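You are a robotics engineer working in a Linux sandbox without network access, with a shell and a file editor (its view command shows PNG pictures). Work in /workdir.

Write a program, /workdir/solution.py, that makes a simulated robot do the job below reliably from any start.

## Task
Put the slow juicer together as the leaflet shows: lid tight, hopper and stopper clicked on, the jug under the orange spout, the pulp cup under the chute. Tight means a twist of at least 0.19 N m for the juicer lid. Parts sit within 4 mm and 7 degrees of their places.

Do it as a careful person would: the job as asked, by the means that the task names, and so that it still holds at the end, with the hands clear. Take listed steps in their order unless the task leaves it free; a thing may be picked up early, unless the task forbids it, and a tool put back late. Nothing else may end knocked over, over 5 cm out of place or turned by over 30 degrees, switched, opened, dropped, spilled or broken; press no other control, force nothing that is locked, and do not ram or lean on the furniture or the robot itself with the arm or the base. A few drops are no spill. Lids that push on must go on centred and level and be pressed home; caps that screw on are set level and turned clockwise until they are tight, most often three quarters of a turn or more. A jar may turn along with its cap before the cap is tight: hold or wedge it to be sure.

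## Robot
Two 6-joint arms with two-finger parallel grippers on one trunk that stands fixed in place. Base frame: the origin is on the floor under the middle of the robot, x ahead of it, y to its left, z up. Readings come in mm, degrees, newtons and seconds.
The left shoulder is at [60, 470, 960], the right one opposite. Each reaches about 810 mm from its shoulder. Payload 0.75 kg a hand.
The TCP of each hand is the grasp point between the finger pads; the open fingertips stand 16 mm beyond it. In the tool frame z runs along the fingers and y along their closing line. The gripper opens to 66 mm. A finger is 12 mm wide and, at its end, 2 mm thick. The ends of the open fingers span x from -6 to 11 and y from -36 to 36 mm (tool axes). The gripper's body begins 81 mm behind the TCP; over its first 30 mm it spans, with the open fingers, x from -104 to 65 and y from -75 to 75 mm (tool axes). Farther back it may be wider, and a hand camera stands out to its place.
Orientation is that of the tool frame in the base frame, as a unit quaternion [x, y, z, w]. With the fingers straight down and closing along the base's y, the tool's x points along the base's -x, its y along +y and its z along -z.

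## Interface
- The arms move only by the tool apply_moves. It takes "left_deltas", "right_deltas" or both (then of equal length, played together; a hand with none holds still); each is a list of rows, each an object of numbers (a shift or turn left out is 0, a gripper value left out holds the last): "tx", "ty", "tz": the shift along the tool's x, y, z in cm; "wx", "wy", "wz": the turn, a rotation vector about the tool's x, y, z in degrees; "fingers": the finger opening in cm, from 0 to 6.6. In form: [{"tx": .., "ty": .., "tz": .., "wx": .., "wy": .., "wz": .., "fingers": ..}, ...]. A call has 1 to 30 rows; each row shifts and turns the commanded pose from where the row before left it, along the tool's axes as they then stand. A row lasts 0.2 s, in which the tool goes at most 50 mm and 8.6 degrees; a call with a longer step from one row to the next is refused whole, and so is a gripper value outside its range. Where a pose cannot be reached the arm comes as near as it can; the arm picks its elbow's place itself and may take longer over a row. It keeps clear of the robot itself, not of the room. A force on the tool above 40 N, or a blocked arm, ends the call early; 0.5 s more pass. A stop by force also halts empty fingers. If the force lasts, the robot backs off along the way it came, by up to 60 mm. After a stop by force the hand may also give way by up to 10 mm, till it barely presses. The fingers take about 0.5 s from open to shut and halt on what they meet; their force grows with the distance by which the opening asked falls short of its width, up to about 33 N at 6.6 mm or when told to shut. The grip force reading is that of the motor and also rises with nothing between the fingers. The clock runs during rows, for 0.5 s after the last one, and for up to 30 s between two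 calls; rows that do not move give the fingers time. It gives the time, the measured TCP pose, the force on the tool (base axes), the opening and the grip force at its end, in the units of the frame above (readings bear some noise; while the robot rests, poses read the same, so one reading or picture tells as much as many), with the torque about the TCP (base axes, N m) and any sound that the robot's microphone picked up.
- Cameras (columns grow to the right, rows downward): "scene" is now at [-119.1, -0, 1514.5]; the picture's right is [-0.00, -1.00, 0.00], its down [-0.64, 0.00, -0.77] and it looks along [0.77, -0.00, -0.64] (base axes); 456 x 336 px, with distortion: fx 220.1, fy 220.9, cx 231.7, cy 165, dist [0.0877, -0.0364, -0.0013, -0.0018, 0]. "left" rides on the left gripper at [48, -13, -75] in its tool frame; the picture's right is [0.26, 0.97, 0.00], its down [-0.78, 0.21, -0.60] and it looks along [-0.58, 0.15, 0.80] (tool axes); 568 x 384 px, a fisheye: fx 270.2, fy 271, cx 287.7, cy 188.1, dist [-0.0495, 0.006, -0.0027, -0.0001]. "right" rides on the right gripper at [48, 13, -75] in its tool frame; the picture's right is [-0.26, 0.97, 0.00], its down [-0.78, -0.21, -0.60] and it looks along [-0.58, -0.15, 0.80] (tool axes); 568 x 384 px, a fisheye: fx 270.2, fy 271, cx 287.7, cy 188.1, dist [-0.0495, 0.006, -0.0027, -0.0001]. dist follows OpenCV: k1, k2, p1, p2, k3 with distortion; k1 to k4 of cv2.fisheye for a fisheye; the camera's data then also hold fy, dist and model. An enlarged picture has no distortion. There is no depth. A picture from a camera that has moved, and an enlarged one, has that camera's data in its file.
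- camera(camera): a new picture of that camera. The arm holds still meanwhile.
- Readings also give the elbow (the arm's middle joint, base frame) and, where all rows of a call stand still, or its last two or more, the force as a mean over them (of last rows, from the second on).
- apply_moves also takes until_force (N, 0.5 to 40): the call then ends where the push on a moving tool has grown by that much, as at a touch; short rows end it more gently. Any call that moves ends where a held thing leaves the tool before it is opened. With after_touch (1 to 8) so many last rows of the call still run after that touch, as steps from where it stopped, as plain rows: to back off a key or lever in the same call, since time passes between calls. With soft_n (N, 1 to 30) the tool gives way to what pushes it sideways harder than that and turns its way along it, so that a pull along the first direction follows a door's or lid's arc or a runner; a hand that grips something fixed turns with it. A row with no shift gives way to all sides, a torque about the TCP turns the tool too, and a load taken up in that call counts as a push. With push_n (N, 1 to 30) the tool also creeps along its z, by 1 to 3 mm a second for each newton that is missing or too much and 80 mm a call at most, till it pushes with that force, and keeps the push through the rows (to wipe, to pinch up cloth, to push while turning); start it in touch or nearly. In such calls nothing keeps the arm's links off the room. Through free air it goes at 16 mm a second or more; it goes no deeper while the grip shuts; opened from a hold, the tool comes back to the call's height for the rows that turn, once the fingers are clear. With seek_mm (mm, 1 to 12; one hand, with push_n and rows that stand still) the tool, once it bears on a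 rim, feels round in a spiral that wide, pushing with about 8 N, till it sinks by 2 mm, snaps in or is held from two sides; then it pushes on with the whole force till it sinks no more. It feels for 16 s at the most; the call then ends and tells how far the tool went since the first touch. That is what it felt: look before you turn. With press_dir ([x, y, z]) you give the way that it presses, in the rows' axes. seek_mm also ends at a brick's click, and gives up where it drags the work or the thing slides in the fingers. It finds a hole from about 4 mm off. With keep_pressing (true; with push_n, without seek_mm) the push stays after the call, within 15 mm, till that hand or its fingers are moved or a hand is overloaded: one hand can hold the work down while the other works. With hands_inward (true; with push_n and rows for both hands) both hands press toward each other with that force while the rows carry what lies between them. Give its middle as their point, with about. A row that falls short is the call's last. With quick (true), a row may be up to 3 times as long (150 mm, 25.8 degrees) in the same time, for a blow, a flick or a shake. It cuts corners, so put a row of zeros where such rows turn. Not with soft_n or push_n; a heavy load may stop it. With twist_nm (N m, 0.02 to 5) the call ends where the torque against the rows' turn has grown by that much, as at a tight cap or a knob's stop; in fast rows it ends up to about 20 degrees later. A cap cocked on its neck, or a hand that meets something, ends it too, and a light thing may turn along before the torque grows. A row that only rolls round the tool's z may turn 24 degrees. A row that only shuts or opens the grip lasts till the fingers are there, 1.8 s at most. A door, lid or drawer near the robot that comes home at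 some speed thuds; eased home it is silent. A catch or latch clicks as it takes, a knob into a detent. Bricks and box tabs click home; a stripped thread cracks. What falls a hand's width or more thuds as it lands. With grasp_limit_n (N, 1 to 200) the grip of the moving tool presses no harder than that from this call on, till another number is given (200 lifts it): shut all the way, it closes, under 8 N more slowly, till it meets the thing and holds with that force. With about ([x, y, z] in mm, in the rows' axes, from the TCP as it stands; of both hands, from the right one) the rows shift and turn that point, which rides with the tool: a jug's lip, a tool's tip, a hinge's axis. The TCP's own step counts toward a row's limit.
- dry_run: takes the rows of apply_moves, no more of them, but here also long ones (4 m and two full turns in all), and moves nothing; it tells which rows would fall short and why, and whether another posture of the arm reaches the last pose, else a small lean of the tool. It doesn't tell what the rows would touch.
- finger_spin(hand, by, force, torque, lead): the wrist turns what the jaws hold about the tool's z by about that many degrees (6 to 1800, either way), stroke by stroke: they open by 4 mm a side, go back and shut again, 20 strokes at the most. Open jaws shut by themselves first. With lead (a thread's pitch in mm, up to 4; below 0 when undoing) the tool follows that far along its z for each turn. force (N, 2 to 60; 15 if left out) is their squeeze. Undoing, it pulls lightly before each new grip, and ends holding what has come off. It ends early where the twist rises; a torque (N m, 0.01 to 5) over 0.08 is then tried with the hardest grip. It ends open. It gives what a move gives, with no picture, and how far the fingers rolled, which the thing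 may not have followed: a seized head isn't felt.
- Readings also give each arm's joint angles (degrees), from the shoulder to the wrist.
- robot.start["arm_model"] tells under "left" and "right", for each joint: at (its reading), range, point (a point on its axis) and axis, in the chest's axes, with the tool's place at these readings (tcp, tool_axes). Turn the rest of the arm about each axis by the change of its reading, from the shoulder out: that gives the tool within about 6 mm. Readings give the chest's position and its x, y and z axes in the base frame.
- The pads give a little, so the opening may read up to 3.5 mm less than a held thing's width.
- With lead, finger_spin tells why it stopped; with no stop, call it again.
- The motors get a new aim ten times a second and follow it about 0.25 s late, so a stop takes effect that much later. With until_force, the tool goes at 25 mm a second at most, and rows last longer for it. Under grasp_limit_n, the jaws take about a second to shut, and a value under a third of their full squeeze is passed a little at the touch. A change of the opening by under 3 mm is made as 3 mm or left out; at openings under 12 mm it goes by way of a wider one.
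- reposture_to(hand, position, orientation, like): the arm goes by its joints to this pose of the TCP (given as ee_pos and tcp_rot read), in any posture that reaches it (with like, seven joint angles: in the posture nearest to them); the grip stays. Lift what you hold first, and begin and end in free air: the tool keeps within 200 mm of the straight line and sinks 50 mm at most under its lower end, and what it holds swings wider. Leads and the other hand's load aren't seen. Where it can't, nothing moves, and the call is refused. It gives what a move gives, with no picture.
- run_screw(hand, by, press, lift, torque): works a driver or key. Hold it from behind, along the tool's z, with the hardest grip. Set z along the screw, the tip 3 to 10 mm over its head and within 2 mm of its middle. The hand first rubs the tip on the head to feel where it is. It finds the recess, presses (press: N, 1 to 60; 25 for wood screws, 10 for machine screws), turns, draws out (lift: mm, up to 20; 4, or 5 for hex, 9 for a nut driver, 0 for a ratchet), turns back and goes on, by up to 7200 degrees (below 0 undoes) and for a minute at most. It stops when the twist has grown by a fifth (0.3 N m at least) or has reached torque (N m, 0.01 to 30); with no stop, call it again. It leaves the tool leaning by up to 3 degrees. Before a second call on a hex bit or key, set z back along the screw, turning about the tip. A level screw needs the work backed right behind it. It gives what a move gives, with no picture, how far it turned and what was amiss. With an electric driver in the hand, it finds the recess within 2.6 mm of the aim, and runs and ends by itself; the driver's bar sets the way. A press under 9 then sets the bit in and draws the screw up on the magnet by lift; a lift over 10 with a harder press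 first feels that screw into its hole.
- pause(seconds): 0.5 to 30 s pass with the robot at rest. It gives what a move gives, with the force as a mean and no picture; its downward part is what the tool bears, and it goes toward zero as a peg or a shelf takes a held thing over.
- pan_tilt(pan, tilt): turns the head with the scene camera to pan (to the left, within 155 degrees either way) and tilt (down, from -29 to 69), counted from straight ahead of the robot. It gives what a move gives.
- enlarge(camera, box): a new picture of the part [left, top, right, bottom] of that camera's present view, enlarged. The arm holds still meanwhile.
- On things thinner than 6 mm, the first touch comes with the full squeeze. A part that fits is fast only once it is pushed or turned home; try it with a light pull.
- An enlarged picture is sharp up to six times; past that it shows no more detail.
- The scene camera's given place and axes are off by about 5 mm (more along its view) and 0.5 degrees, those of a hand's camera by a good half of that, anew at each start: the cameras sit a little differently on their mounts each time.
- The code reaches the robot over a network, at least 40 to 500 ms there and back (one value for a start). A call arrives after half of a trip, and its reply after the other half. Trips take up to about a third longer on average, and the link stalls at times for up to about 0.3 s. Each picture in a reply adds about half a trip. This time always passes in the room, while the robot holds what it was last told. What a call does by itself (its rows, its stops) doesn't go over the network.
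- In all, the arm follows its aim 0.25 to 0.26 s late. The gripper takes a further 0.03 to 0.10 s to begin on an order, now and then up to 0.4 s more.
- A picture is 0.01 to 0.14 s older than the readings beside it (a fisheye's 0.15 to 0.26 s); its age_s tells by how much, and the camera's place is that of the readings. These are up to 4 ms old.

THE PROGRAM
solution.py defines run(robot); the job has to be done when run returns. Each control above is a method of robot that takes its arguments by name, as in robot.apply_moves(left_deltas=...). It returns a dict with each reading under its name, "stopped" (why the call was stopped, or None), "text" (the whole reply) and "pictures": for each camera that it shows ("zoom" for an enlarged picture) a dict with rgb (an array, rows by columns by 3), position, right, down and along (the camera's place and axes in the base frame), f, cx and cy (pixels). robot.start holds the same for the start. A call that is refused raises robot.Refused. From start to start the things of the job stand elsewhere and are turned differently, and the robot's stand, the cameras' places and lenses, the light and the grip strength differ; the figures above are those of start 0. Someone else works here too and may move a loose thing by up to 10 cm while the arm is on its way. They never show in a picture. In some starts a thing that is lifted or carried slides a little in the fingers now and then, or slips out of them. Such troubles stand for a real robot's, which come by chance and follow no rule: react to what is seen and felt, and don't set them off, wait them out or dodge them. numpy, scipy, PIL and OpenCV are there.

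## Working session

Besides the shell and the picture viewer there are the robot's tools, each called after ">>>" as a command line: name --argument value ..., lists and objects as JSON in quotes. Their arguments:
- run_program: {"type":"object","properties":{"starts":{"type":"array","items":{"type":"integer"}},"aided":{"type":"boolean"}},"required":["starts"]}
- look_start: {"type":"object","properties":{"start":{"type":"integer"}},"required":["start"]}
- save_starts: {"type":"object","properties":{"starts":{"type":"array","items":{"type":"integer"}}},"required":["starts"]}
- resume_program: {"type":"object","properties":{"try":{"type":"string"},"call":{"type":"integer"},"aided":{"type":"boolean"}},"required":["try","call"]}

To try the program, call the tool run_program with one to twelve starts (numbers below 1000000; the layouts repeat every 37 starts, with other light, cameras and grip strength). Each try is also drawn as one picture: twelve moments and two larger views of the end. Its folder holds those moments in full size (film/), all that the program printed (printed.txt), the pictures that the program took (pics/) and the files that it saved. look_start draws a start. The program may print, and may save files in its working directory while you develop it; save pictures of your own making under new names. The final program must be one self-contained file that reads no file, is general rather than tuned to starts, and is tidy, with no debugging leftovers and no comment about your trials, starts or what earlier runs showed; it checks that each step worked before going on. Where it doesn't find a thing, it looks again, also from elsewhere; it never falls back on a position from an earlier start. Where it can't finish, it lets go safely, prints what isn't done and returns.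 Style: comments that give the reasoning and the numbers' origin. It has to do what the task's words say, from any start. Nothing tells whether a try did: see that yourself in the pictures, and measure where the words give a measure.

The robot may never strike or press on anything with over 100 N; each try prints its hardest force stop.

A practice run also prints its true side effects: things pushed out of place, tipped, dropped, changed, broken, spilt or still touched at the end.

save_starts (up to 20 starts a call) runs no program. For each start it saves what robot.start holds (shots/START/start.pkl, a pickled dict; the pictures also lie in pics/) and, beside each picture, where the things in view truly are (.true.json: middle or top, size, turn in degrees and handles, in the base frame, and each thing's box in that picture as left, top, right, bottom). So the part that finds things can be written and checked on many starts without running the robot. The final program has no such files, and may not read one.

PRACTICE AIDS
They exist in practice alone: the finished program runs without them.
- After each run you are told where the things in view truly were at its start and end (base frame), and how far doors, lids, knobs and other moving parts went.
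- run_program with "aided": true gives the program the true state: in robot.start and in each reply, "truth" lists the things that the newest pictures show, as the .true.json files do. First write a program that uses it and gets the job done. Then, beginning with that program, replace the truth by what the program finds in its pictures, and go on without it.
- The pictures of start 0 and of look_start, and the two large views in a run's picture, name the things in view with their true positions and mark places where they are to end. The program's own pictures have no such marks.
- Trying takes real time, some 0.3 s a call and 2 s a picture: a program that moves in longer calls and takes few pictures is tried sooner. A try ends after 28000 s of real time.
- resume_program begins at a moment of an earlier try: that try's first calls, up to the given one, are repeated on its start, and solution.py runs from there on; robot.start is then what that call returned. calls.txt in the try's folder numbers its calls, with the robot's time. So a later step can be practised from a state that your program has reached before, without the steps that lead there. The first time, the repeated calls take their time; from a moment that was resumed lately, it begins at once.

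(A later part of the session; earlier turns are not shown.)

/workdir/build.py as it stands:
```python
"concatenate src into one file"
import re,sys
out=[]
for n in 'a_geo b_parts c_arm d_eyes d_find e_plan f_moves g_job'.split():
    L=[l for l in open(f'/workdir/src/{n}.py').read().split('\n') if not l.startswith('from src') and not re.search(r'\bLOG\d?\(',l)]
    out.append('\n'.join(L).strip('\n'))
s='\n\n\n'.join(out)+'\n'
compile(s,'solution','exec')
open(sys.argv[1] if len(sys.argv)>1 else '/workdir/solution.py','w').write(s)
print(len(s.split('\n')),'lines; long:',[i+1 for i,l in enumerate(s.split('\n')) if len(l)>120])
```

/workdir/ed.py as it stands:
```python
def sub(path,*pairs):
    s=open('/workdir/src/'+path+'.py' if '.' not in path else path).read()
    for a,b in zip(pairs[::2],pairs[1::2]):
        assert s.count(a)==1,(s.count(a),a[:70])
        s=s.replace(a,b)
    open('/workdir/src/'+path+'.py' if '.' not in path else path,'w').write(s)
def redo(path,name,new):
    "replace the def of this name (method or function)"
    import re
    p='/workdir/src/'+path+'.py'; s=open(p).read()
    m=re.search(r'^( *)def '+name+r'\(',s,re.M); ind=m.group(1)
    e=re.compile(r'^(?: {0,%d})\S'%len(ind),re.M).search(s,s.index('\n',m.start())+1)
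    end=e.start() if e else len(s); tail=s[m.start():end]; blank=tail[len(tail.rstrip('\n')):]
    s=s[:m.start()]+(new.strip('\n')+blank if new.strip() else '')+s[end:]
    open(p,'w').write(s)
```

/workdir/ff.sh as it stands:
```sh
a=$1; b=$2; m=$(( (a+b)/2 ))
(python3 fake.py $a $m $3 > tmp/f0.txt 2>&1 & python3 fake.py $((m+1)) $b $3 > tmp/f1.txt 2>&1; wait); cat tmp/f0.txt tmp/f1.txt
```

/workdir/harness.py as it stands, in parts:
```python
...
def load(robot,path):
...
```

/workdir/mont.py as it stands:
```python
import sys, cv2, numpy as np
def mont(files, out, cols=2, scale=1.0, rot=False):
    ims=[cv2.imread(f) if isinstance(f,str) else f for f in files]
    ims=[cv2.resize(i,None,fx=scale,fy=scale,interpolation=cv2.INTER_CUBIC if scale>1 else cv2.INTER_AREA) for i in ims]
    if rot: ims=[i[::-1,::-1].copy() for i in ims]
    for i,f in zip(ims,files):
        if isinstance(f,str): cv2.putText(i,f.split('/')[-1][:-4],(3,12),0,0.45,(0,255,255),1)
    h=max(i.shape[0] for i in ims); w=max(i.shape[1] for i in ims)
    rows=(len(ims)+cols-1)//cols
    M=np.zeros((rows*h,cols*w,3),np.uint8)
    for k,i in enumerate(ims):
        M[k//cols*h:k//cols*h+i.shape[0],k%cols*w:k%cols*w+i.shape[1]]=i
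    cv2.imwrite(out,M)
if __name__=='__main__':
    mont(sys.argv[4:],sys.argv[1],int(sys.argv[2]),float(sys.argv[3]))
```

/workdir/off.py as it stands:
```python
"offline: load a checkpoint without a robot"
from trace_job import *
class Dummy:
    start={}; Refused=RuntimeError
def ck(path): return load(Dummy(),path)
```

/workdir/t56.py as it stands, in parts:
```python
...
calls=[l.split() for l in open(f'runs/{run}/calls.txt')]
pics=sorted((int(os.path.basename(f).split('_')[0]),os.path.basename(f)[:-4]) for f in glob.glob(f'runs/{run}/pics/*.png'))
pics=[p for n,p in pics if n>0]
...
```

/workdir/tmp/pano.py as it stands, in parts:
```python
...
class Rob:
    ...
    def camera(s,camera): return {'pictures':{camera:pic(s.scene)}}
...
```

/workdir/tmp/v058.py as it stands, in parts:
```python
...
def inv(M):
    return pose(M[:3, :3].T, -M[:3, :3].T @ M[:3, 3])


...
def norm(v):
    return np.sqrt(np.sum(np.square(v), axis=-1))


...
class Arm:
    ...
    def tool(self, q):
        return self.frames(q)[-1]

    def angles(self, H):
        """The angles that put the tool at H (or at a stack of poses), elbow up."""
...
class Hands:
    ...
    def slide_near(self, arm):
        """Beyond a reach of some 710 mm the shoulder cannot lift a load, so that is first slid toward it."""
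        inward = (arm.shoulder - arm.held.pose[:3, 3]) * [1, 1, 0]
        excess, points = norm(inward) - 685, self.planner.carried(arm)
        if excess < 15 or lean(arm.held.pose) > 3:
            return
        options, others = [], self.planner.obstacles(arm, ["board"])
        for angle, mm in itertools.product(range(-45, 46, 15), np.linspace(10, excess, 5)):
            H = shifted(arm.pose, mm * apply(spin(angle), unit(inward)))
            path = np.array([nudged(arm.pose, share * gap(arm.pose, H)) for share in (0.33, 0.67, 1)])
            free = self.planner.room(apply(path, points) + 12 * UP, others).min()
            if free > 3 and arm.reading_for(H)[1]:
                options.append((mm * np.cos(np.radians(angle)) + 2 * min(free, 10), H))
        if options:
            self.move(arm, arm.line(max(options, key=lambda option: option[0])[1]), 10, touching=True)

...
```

View /workdir/tmp/m.jpg

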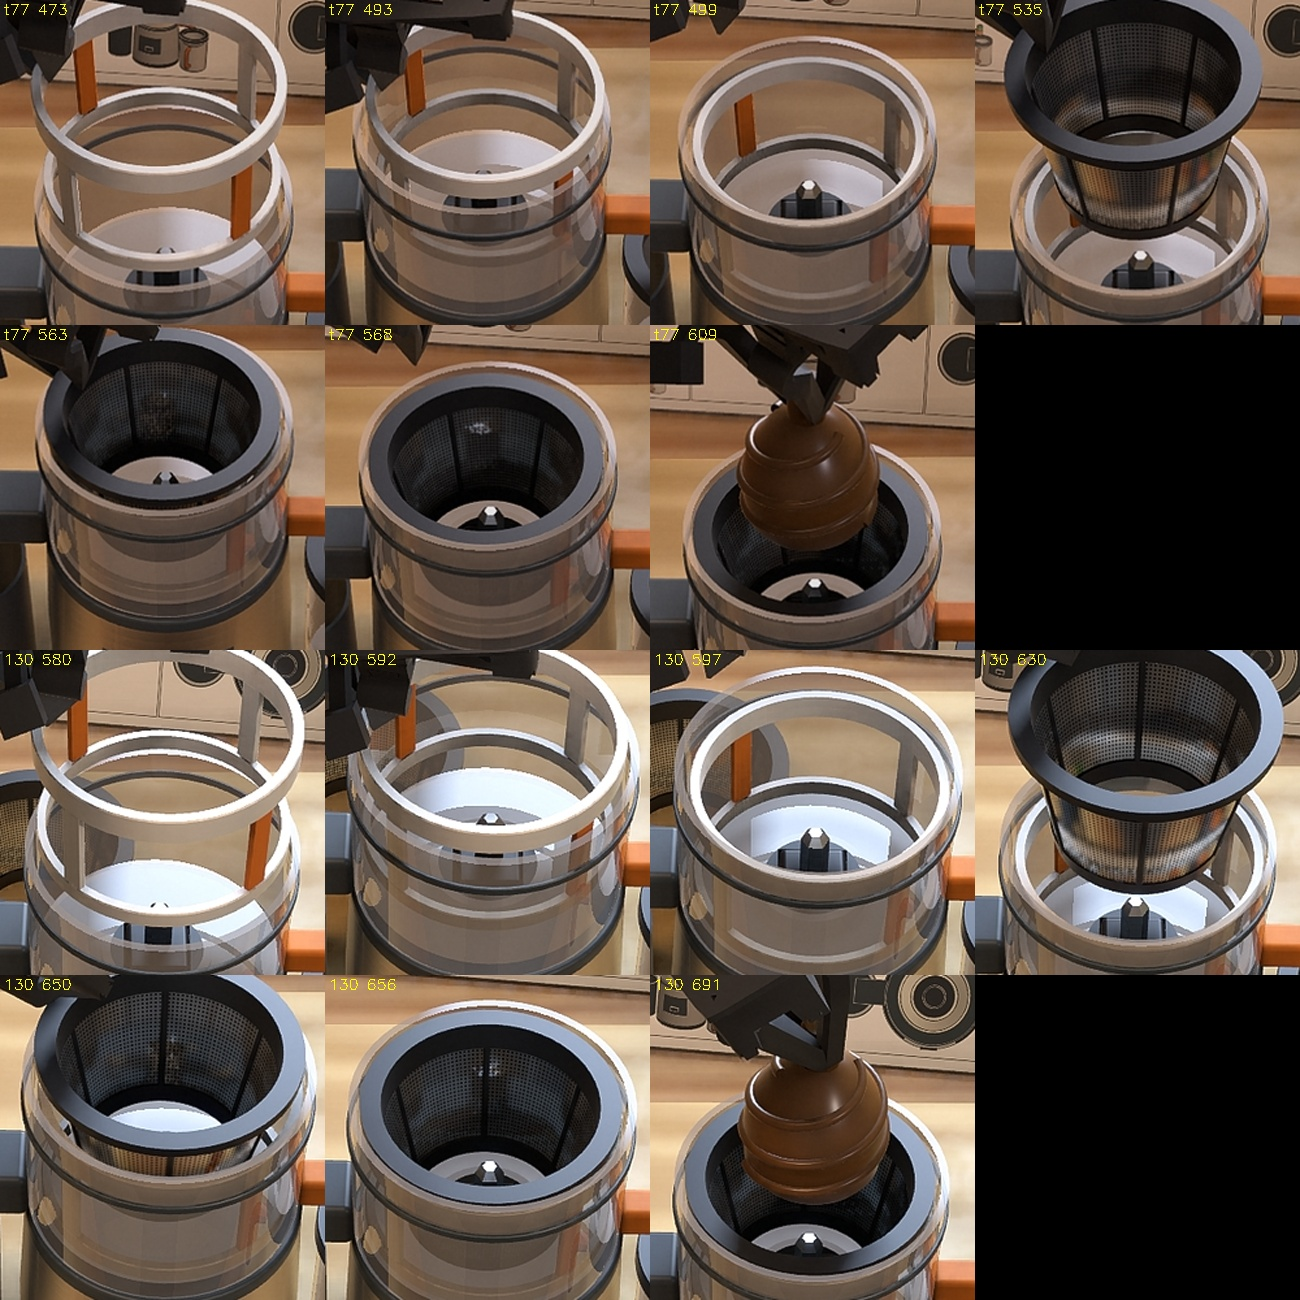

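```bash
cd /workdir && P=runs/058_start82/pics; ./py mont.py tmp/m.jpg 4 0.56 $P/228_left.png $P/229_zoom.png $P/234_left.png $P/235_zoom.png $P/245_left.png $P/246_zoom.png $P/262_left.png $P/263_zoom.png $P/268_left.png $P/269_zoom.png $P/300_left.png $P/301_zoom.png; cat > t57.py <<'EOF'
import json,glob
from off import *
J=ck(sorted(glob.glob('runs/056_start52/ck_*'))[-1]); arm=J.arms[0]
for n in ('223','228','234','245','257','262','268','280','293','300','303'):
    d=json.load(open(f'runs/058_start82/pics/{n}_left.json'))
    M=np.eye(4); M[:3,0]=d['right'];M[:3,1]=d['down'];M[:3,2]=d['along'];M[:3,3]=d['position']
    q=arm.angles(M@inv(arm.camera.local)); print(n,q.round(1),arm.tool(q)[:3,3].round())
EOF
./py t57.py
```

```text
223 [-36.5  64.3  42.6   8.4  33.1 -11.3] [625.  72. 853.]
228 [-36.5  63.8  41.1   8.3  36.1  -9.9] [626.  73. 864.]
234 [-37.3  64.7  39.7  13.   36.2 -17.9] [629.  70. 865.]
245 [-37.4  62.7  39.9  13.8  36.1 -19.2] [631.  69. 887.]
257 [-36.3  65.2  41.2   8.   34.3 -10.4] [627.  73. 850.]
262 [-36.3  64.   40.1   7.   36.7  -8.4] [626.  72. 866.]
268 [-36.8  65.8  37.5  11.5  37.5 -15.8] [633.  71. 864.]
280 [-36.8  64.9  34.4  10.   41.  -14.6] [635.  69. 890.]
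293 [-39.8  64.7  41.9  26.4  38.8 -39.4] [619.  76. 853.]
300 [-39.8  59.5  49.9  27.5  36.  -40.4] [605.  87. 864.]
303 [-56.4  29.3  71.3  33.4  53.3 -56.7] [ 431.   71. 1018.]
```

View /workdir/tmp/m.jpg

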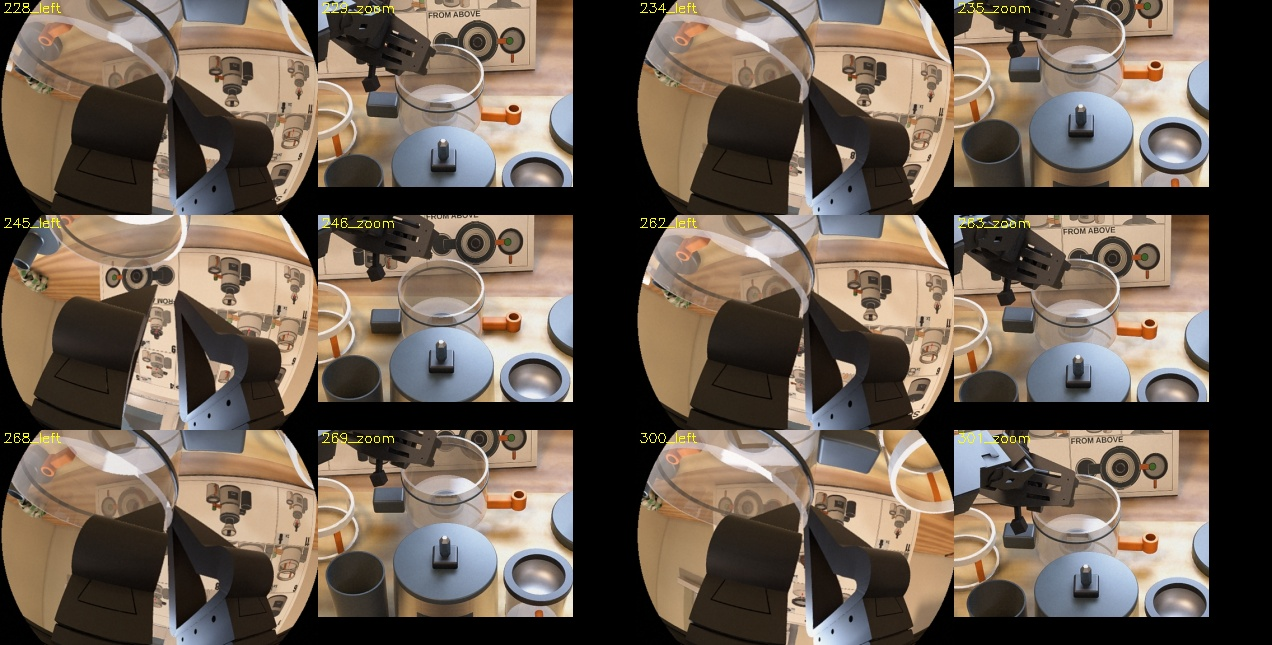

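```bash
cd /workdir && cat > tmp/e.py <<'EOF'
from ed import *
sub('f_moves','some 710 mm the shoulder cannot lift a load','some 700 mm the shoulder cannot lift a load','norm(inward) - 685','norm(inward) - 675')
EOF
PYTHONPATH=. python3 tmp/e.py; (timeout 300 bash ff.sh 0 17 | grep -v -E "^[0-9]+ \[[^]]*\] [0-9]+ [0-9]+s ((siev|stop)>\[[^]]*\]/[0-9]+;? ?|(hopper|stopper) r [0-9]+)*$" | cut -c1-150); python3 build.py && cp solution.py tmp/v059.py && rm -rf tmp/src_059 && cp -r src tmp/src_059; diff tmp/v058.py tmp/v059.py
```

```text
2262 lines; long: []
1722c1722
<         """Beyond a reach of some 710 mm the shoulder cannot lift a load, so that is first slid toward it."""
---
>         """Beyond a reach of some 700 mm the shoulder cannot lift a load, so that is first slid toward it."""
1724c1724
<         excess, points = norm(inward) - 685, self.planner.carried(arm)
---
>         excess, points = norm(inward) - 675, self.planner.carried(arm)
```

>>> run_program --starts '[119,122,87,91,107,108,94,152]'

```text
start 119: the program ran to its end; ended at 1581 s after 861 calls; force stops 0; side effects: none; picture: runs/059_start119/film.png
truly, at the start (base frame, mm): juice jug middle [395.0, -310.0, 803.0], turned -179.0 degrees; froth sieve middle [456.0, -198.0, 772.0], turned -90.0 degrees; pulp cup middle [489.0, 357.0, 807.0], turned 24.0 degrees; juicer bowl middle [604.0, 19.0, 796.0], turned -90.0 degrees; wiper cage middle [581.0, 206.0, 788.0], turned 85.0 degrees; juicer strainer middle [647.0, 432.0, 787.0], turned -42.0 degrees; juicer auger middle [476.0, 242.0, 794.0], turned -90.0 degrees; juicer pusher middle [379.0, 258.0, 807.0], turned -93.0 degrees; spout stopper middle [402.0, 427.0, 759.0], turned 83.0 degrees; juicer lid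 middle [604.0, -195.0, 794.0], turned -90.0 degrees; juicer hopper middle [549.0, -402.0, 777.0], turned 5.0 degrees; juicer motor middle [421.0, 20.0, 838.0], turned -90.0 degrees; long bamboo board middle [506.0, 20.0, 751.0], turned -90.0 degrees
truly, at the end (base frame, mm): juice jug middle [405.0, -91.0, 803.0], turned -90.0 degrees; froth sieve middle [421.0, -92.0, 844.0], turned -76.0 degrees; pulp cup middle [420.0, 129.0, 807.0], turned -9.0 degrees; juicer bowl middle [421.0, 14.0, 921.0], turned -90.0 degrees; wiper cage middle [420.0, 21.0, 921.0], turned 89.0 degrees; juicer strainer middle [422.0, 21.0, 924.0], turned -117.0 degrees; juicer pusher middle [421.0, 20.0, 1021.0], turned -15.0 degrees; spout stopper middle [421.0, -84.0, 906.0], turned 6.0 degrees; juicer lid middle [421.0, 21.0, 983.0], turned 41.0 degrees; juicer hopper middle [421.0, 21.0, 1031.0], turned 138.0 degrees
The juicer is put together.

start 122: the program ran to its end; ended at 1778 s after 932 calls; force stops 0; side effects: none; picture: runs/059_start122/film.png
truly, at the start (base frame, mm): juice jug middle [382.0, -401.0, 799.0], turned -104.0 degrees; froth sieve middle [427.0, -165.0, 772.0], turned 16.0 degrees; pulp cup middle [412.0, 400.0, 807.0], turned 171.0 degrees; juicer bowl middle [604.0, 19.0, 796.0], turned -90.0 degrees; wiper cage middle [604.0, 215.0, 788.0], turned -90.0 degrees; juicer strainer middle [694.0, 395.0, 786.0], turned 70.0 degrees; juicer auger middle [476.0, 242.0, 794.0], turned -90.0 degrees; juicer pusher middle [518.0, 443.0, 795.0], turned -179.0 degrees; spout stopper middle [380.0, 295.0, 771.0], turned 28.0 degrees; juicer lid middle [604.0, -195.0, 794.0], turned -90.0 degrees; juicer hopper middle [625.0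, -356.0, 782.0], turned -106.0 degrees; juicer motor middle [421.0, 20.0, 838.0], turned -90.0 degrees; long bamboo board middle [506.0, 20.0, 751.0], turned -90.0 degrees
truly, at the end (base frame, mm): juice jug middle [405.0, -93.0, 803.0], turned -90.0 degrees; froth sieve middle [420.0, -93.0, 844.0], turned 26.0 degrees; pulp cup middle [421.0, 131.0, 807.0], turned 139.0 degrees; juicer bowl middle [420.0, 15.0, 921.0], turned -90.0 degrees; wiper cage middle [421.0, 21.0, 921.0], turned -91.0 degrees; juicer strainer middle [421.0, 20.0, 924.0], turned 11.0 degrees; juicer pusher middle [420.0, 22.0, 1021.0], turned -134.0 degrees; spout stopper middle [420.0, -84.0, 906.0], turned -1.0 degrees; juicer lid middle [420.0, 21.0, 983.0], turned 40.0 degrees; juicer hopper middle [420.0, 21.0, 1031.0], turned 1.0 degrees
Trying again: the lid is not where it was.
The juicer is put together.

start 87: the program ran to its end; ended at 1224 s after 808 calls; force stops 0; side effects: none; picture: runs/059_start87/film.png
truly, at the start (base frame, mm): juice jug middle [354.0, -389.0, 803.0], turned -92.0 degrees; froth sieve middle [423.0, -263.0, 772.0], turned 176.0 degrees; pulp cup middle [357.0, 230.0, 807.0], turned 87.0 degrees; juicer bowl middle [604.0, -31.0, 796.0], turned -90.0 degrees; wiper cage middle [604.0, 165.0, 788.0], turned -90.0 degrees; juicer strainer middle [696.0, 313.0, 787.0], turned 162.0 degrees; juicer auger middle [385.0, 400.0, 788.0], turned -108.0 degrees; juicer pusher middle [567.0, 342.0, 807.0], turned -179.0 degrees; spout stopper middle [578.0, 402.0, 759.0], turned -133.0 degrees; juicer lid middle [604.0, -245.0, 794.0], turned -90.0 degrees; juicer hopper middle [579.0, -463.0, 776.0], turned 33.0 degrees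; juicer motor middle [421.0, -30.0, 838.0], turned -90.0 degrees; long bamboo board middle [506.0, -30.0, 751.0], turned -90.0 degrees
truly, at the end (base frame, mm): juice jug middle [404.0, -143.0, 803.0], turned -91.0 degrees; froth sieve middle [420.0, -145.0, 844.0], turned -155.0 degrees; pulp cup middle [420.0, 80.0, 807.0], turned 71.0 degrees; juicer bowl middle [420.0, -36.0, 921.0], turned -89.0 degrees; wiper cage middle [420.0, -30.0, 921.0], turned -89.0 degrees; juicer strainer middle [420.0, -31.0, 924.0], turned 113.0 degrees; juicer pusher middle [420.0, -30.0, 1021.0], turned -133.0 degrees; spout stopper middle [422.0, -135.0, 906.0], turned -162.0 degrees; juicer lid middle [420.0, -30.0, 983.0], turned 40.0 degrees; juicer hopper middle [420.0, -30.0, 1031.0], turned 124.0 degrees
The juicer is put together.

start 91: the program ran to its end; ended at 1506 s after 982 calls; force stops 0; side effects: none; picture: runs/059_start91/film.png
truly, at the start (base frame, mm): juice jug middle [405.0, -409.0, 803.0], turned 132.0 degrees; froth sieve middle [340.0, -190.0, 772.0], turned 161.0 degrees; pulp cup middle [354.0, 389.0, 803.0], turned 119.0 degrees; juicer bowl middle [604.0, -31.0, 796.0], turned -90.0 degrees; wiper cage middle [604.0, 165.0, 788.0], turned -90.0 degrees; juicer strainer middle [604.0, 305.0, 791.0], turned -90.0 degrees; juicer auger middle [492.0, 252.0, 794.0], turned 156.0 degrees; juicer pusher middle [388.0, 214.0, 807.0], turned 128.0 degrees; spout stopper middle [565.0, 390.0, 759.0], turned 85.0 degrees; juicer lid middle [604.0, -245.0, 794.0], turned -90.0 degrees; juicer hopper middle [621.0, -403.0, 782.0], turned -169.0 degrees; juicer motor middle [421.0, -30.0, 838.0], turned -90.0 degrees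; long bamboo board middle [506.0, -30.0, 751.0], turned -90.0 degrees
truly, at the end (base frame, mm): juice jug middle [405.0, -142.0, 803.0], turned -90.0 degrees; froth sieve middle [421.0, -143.0, 844.0], turned 148.0 degrees; pulp cup middle [420.0, 80.0, 807.0], turned 73.0 degrees; juicer bowl middle [420.0, -36.0, 921.0], turned -90.0 degrees; wiper cage middle [420.0, -29.0, 921.0], turned -90.0 degrees; juicer strainer middle [421.0, -30.0, 924.0], turned -120.0 degrees; juicer pusher middle [421.0, -31.0, 1021.0], turned -135.0 degrees; spout stopper middle [421.0, -135.0, 906.0], turned 140.0 degrees; juicer lid middle [420.0, -30.0, 983.0], turned 26.0 degrees; juicer hopper middle [420.0, -30.0, 1031.0], turned -96.0 degrees
Trying again: the bowl is not where it was.
Trying again: the auger does not sit right.
The juicer is put together.

start 107: the program ran to its end; ended at 1709 s after 989 calls; force stops 0; side effects: none; picture: runs/059_start107/film.png
truly, at the start (base frame, mm): juice jug middle [440.0, -410.0, 803.0], turned 174.0 degrees; froth sieve middle [401.0, -221.0, 772.0], turned 178.0 degrees; pulp cup middle [350.0, 301.0, 807.0], turned 72.0 degrees; juicer bowl middle [604.0, -31.0, 796.0], turned -90.0 degrees; wiper cage middle [604.0, 165.0, 788.0], turned -90.0 degrees; juicer strainer middle [554.0, 402.0, 785.0], turned -153.0 degrees; juicer auger middle [476.0, 192.0, 794.0], turned -90.0 degrees; juicer pusher middle [386.0, 201.0, 807.0], turned -170.0 degrees; spout stopper middle [403.0, 379.0, 759.0], turned 146.0 degrees; juicer lid middle [595.0, -263.0, 794.0], turned -3.0 degrees; juicer hopper middle [580.0, -479.0, 770.0], turned -116.0 degrees; juicer motor middle [421.0, -30.0, 838.0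], turned -90.0 degrees; long bamboo board middle [506.0, -30.0, 751.0], turned -90.0 degrees
truly, at the end (base frame, mm): juice jug middle [405.0, -145.0, 803.0], turned -89.0 degrees; froth sieve middle [421.0, -145.0, 844.0], turned 180.0 degrees; pulp cup middle [421.0, 81.0, 807.0], turned 63.0 degrees; juicer bowl middle [421.0, -36.0, 921.0], turned -90.0 degrees; wiper cage middle [421.0, -29.0, 921.0], turned -91.0 degrees; juicer strainer middle [423.0, -29.0, 924.0], turned 119.0 degrees; juicer pusher middle [421.0, -29.0, 1021.0], turned -78.0 degrees; spout stopper middle [421.0, -134.0, 906.0], turned 42.0 degrees; juicer lid middle [421.0, -29.0, 983.0], turned 112.0 degrees; juicer hopper middle [421.0, -29.0, 1031.0], turned -10.0 degrees
Trying again: the strainer does not sit right.
The juicer is put together.

start 108: the program ran to its end; ended at 1384 s after 904 calls; force stops 0; side effects: none; picture: runs/059_start108/film.png
truly, at the start (base frame, mm): juice jug middle [369.0, -393.0, 803.0], turned -54.0 degrees; froth sieve middle [397.0, -212.0, 772.0], turned 75.0 degrees; pulp cup middle [391.0, 300.0, 807.0], turned -90.0 degrees; juicer bowl middle [604.0, -31.0, 796.0], turned -90.0 degrees; wiper cage middle [604.0, 165.0, 788.0], turned -90.0 degrees; juicer strainer middle [569.0, 364.0, 791.0], turned 4.0 degrees; juicer auger middle [415.0, 403.0, 788.0], turned -10.0 degrees; juicer pusher middle [378.0, 192.0, 807.0], turned -90.0 degrees; spout stopper middle [471.0, 240.0, 771.0], turned 24.0 degrees; juicer lid middle [579.0, -238.0, 794.0], turned 86.0 degrees; juicer hopper middle [562.0, -458.0, 776.0], turned -1.0 degrees; juicer motor middle [421.0, -30.0, 838.0], turned -90.0 degrees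; long bamboo board middle [506.0, -30.0, 751.0], turned -90.0 degrees
truly, at the end (base frame, mm): juice jug middle [405.0, -142.0, 803.0], turned -91.0 degrees; froth sieve middle [421.0, -142.0, 844.0], turned 73.0 degrees; pulp cup middle [420.0, 80.0, 807.0], turned -106.0 degrees; juicer bowl middle [422.0, -36.0, 921.0], turned -90.0 degrees; wiper cage middle [422.0, -28.0, 921.0], turned -91.0 degrees; juicer strainer middle [421.0, -29.0, 924.0], turned -58.0 degrees; juicer pusher middle [421.0, -30.0, 1021.0], turned 16.0 degrees; spout stopper middle [421.0, -134.0, 906.0], turned -52.0 degrees; juicer lid middle [422.0, -29.0, 983.0], turned -144.0 degrees; juicer hopper middle [422.0, -29.0, 1031.0], turned 74.0 degrees
The juicer is put together.

start 94: the program ran to its end; ended at 1228 s after 838 calls; force stops 0; side effects: none; picture: runs/059_start94/film.png
truly, at the start (base frame, mm): juice jug middle [404.0, -489.0, 802.0], turned -145.0 degrees; froth sieve middle [351.0, -264.0, 772.0], turned 111.0 degrees; pulp cup middle [419.0, 354.0, 801.0], turned 58.0 degrees; juicer bowl middle [604.0, -81.0, 796.0], turned -90.0 degrees; wiper cage middle [604.0, 115.0, 788.0], turned -90.0 degrees; juicer strainer middle [623.0, 344.0, 786.0], turned 139.0 degrees; juicer auger middle [476.0, 142.0, 794.0], turned -90.0 degrees; juicer pusher middle [350.0, 199.0, 807.0], turned -162.0 degrees; spout stopper middle [329.0, 310.0, 759.0], turned 126.0 degrees; juicer lid middle [601.0, -279.0, 794.0], turned 6.0 degrees; juicer hopper middle [580.0, -414.0, 782.0], turned -4.0 degrees; juicer motor middle [421.0, -80.0, 838.0], turned -90.0 degrees; long bamboo board middle [506.0, -80.0, 751.0], turned -90.0 degrees
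truly, at the end (base frame, mm): juice jug middle [405.0, -194.0, 803.0], turned -90.0 degrees; froth sieve middle [421.0, -192.0, 844.0], turned 127.0 degrees; pulp cup middle [420.0, 31.0, 807.0], turned 11.0 degrees; juicer bowl middle [421.0, -85.0, 921.0], turned -90.0 degrees; wiper cage middle [421.0, -78.0, 921.0], turned -93.0 degrees; juicer strainer middle [421.0, -78.0, 924.0], turned 27.0 degrees; juicer auger middle [421.0, -79.0, 929.0], turned -30.0 degrees; juicer pusher middle [421.0, -78.0, 1021.0], turned 180.0 degrees; spout stopper middle [421.0, -184.0, 906.0], turned 131.0 degrees; juicer lid middle [421.0, -79.0, 983.0], turned 121.0 degrees; juicer hopper middle [421.0, -79.0, 1031.0], turned 58.0 degrees
The juicer is put together.

start 152: the program ran to its end; ended at 1766 s after 1121 calls; force stops 0; side effects: none; picture: runs/059_start152/film.png
truly, at the start (base frame, mm): juice jug middle [448.0, -361.0, 803.0], turned 0.0 degrees; froth sieve middle [479.0, -241.0, 772.0], turned -11.0 degrees; pulp cup middle [365.0, 309.0, 803.0], turned 70.0 degrees; juicer bowl middle [654.0, -31.0, 796.0], turned -90.0 degrees; wiper cage middle [654.0, 165.0, 788.0], turned -90.0 degrees; juicer strainer middle [721.0, 365.0, 787.0], turned -117.0 degrees; juicer auger middle [520.0, 402.0, 782.0], turned -85.0 degrees; juicer pusher middle [425.0, 213.0, 807.0], turned 141.0 degrees; spout stopper middle [522.0, 203.0, 771.0], turned -112.0 degrees; juicer lid middle [654.0, -245.0, 794.0], turned -90.0 degrees; juicer hopper middle [572.0, -391.0, 782.0], turned -149.0 degrees; juicer motor middle [471.0, -30.0, 838.0], turned -90.0 degrees; long bamboo board middle [556.0, -30.0, 751.0], turned -90.0 degrees
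truly, at the end (base frame, mm): juice jug middle [455.0, -142.0, 803.0], turned -90.0 degrees; froth sieve middle [471.0, -141.0, 844.0], turned 5.0 degrees; pulp cup middle [470.0, 79.0, 807.0], turned 82.0 degrees; juicer bowl middle [471.0, -35.0, 921.0], turned -90.0 degrees; wiper cage middle [471.0, -29.0, 921.0], turned -91.0 degrees; juicer strainer middle [471.0, -30.0, 924.0], turned -156.0 degrees; juicer pusher middle [471.0, -29.0, 1021.0], turned 36.0 degrees; spout stopper middle [470.0, -134.0, 906.0], turned 51.0 degrees; juicer lid middle [471.0, -29.0, 983.0], turned 40.0 degrees; juicer hopper middle [471.0, -29.0, 1031.0], turned -74.0 degrees
Trying again: the stopper does not go in.
The juicer is put together.
```

```bash
cd /workdir && cat > t58.py <<'EOF'
import cv2,glob,os,numpy as np
from mont import mont
def seq(run): return sorted((int(os.path.basename(f)[:-4].split('_')[0]),os.path.basename(f)[:-4].split('_')[1]) for f in glob.glob(f'runs/{run}/pics/*.png'))
ims=[]
for run,a,b in (('059_start91',640,800),('059_start107',560,720),('059_start152',430,640)):
    s=seq(run); z=[s[i+1][0] for i in range(len(s)-1) if s[i][1] in('left','right') and s[i+1][1]=='zoom' and a<=s[i][0]<=b]
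    for n in [z[int(k)] for k in np.linspace(0,len(z)-1,12)]:
        im=cv2.imread(f'runs/{run}/pics/{n:03d}_zoom.png'); h,w=im.shape[:2]
        im=cv2.resize(im[h//2-150:h//2+130,w//2-150:w//2+150],(200,186),interpolation=cv2.INTER_AREA)
        cv2.putText(im,f'{run[9:]} {n}',(3,14),0,0.45,(0,255,255),1); ims.append(im)
mont(ims,'tmp/m.jpg',6)
EOF
./py t58.py
```

```text
(no output)
```

View /workdir/tmp/m.jpg

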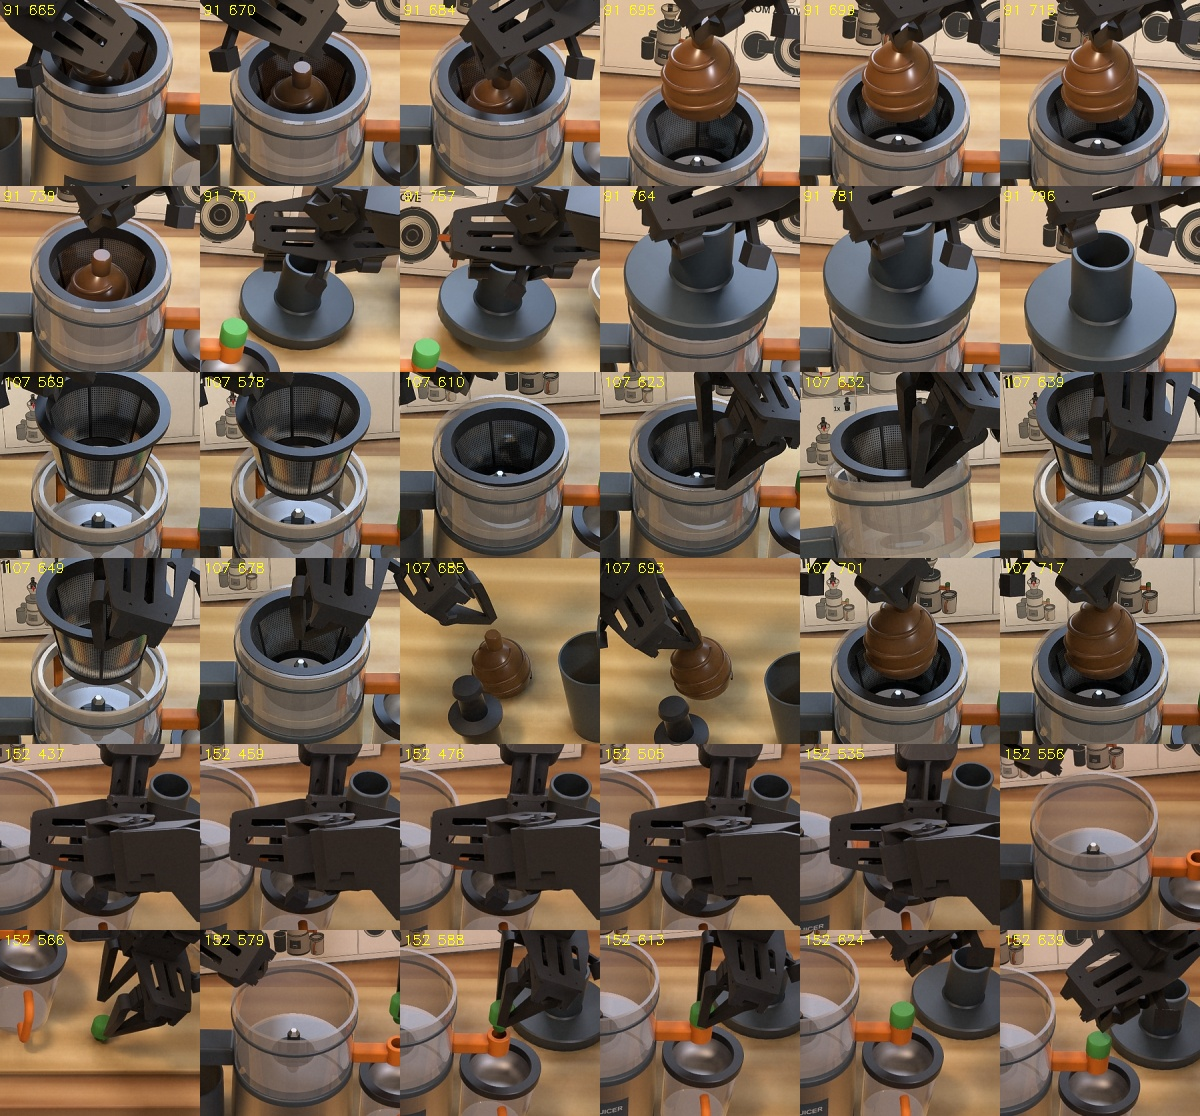

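```bash
cd /workdir && cmp solution.py tmp/v059.py && echo same && wc -l solution.py && python3 -m py_compile solution.py && grep -nE "open\(|pickle|np\.load|imread|imwrite|truth|LOG" solution.py | head
```

```text
same
2261 solution.py
```

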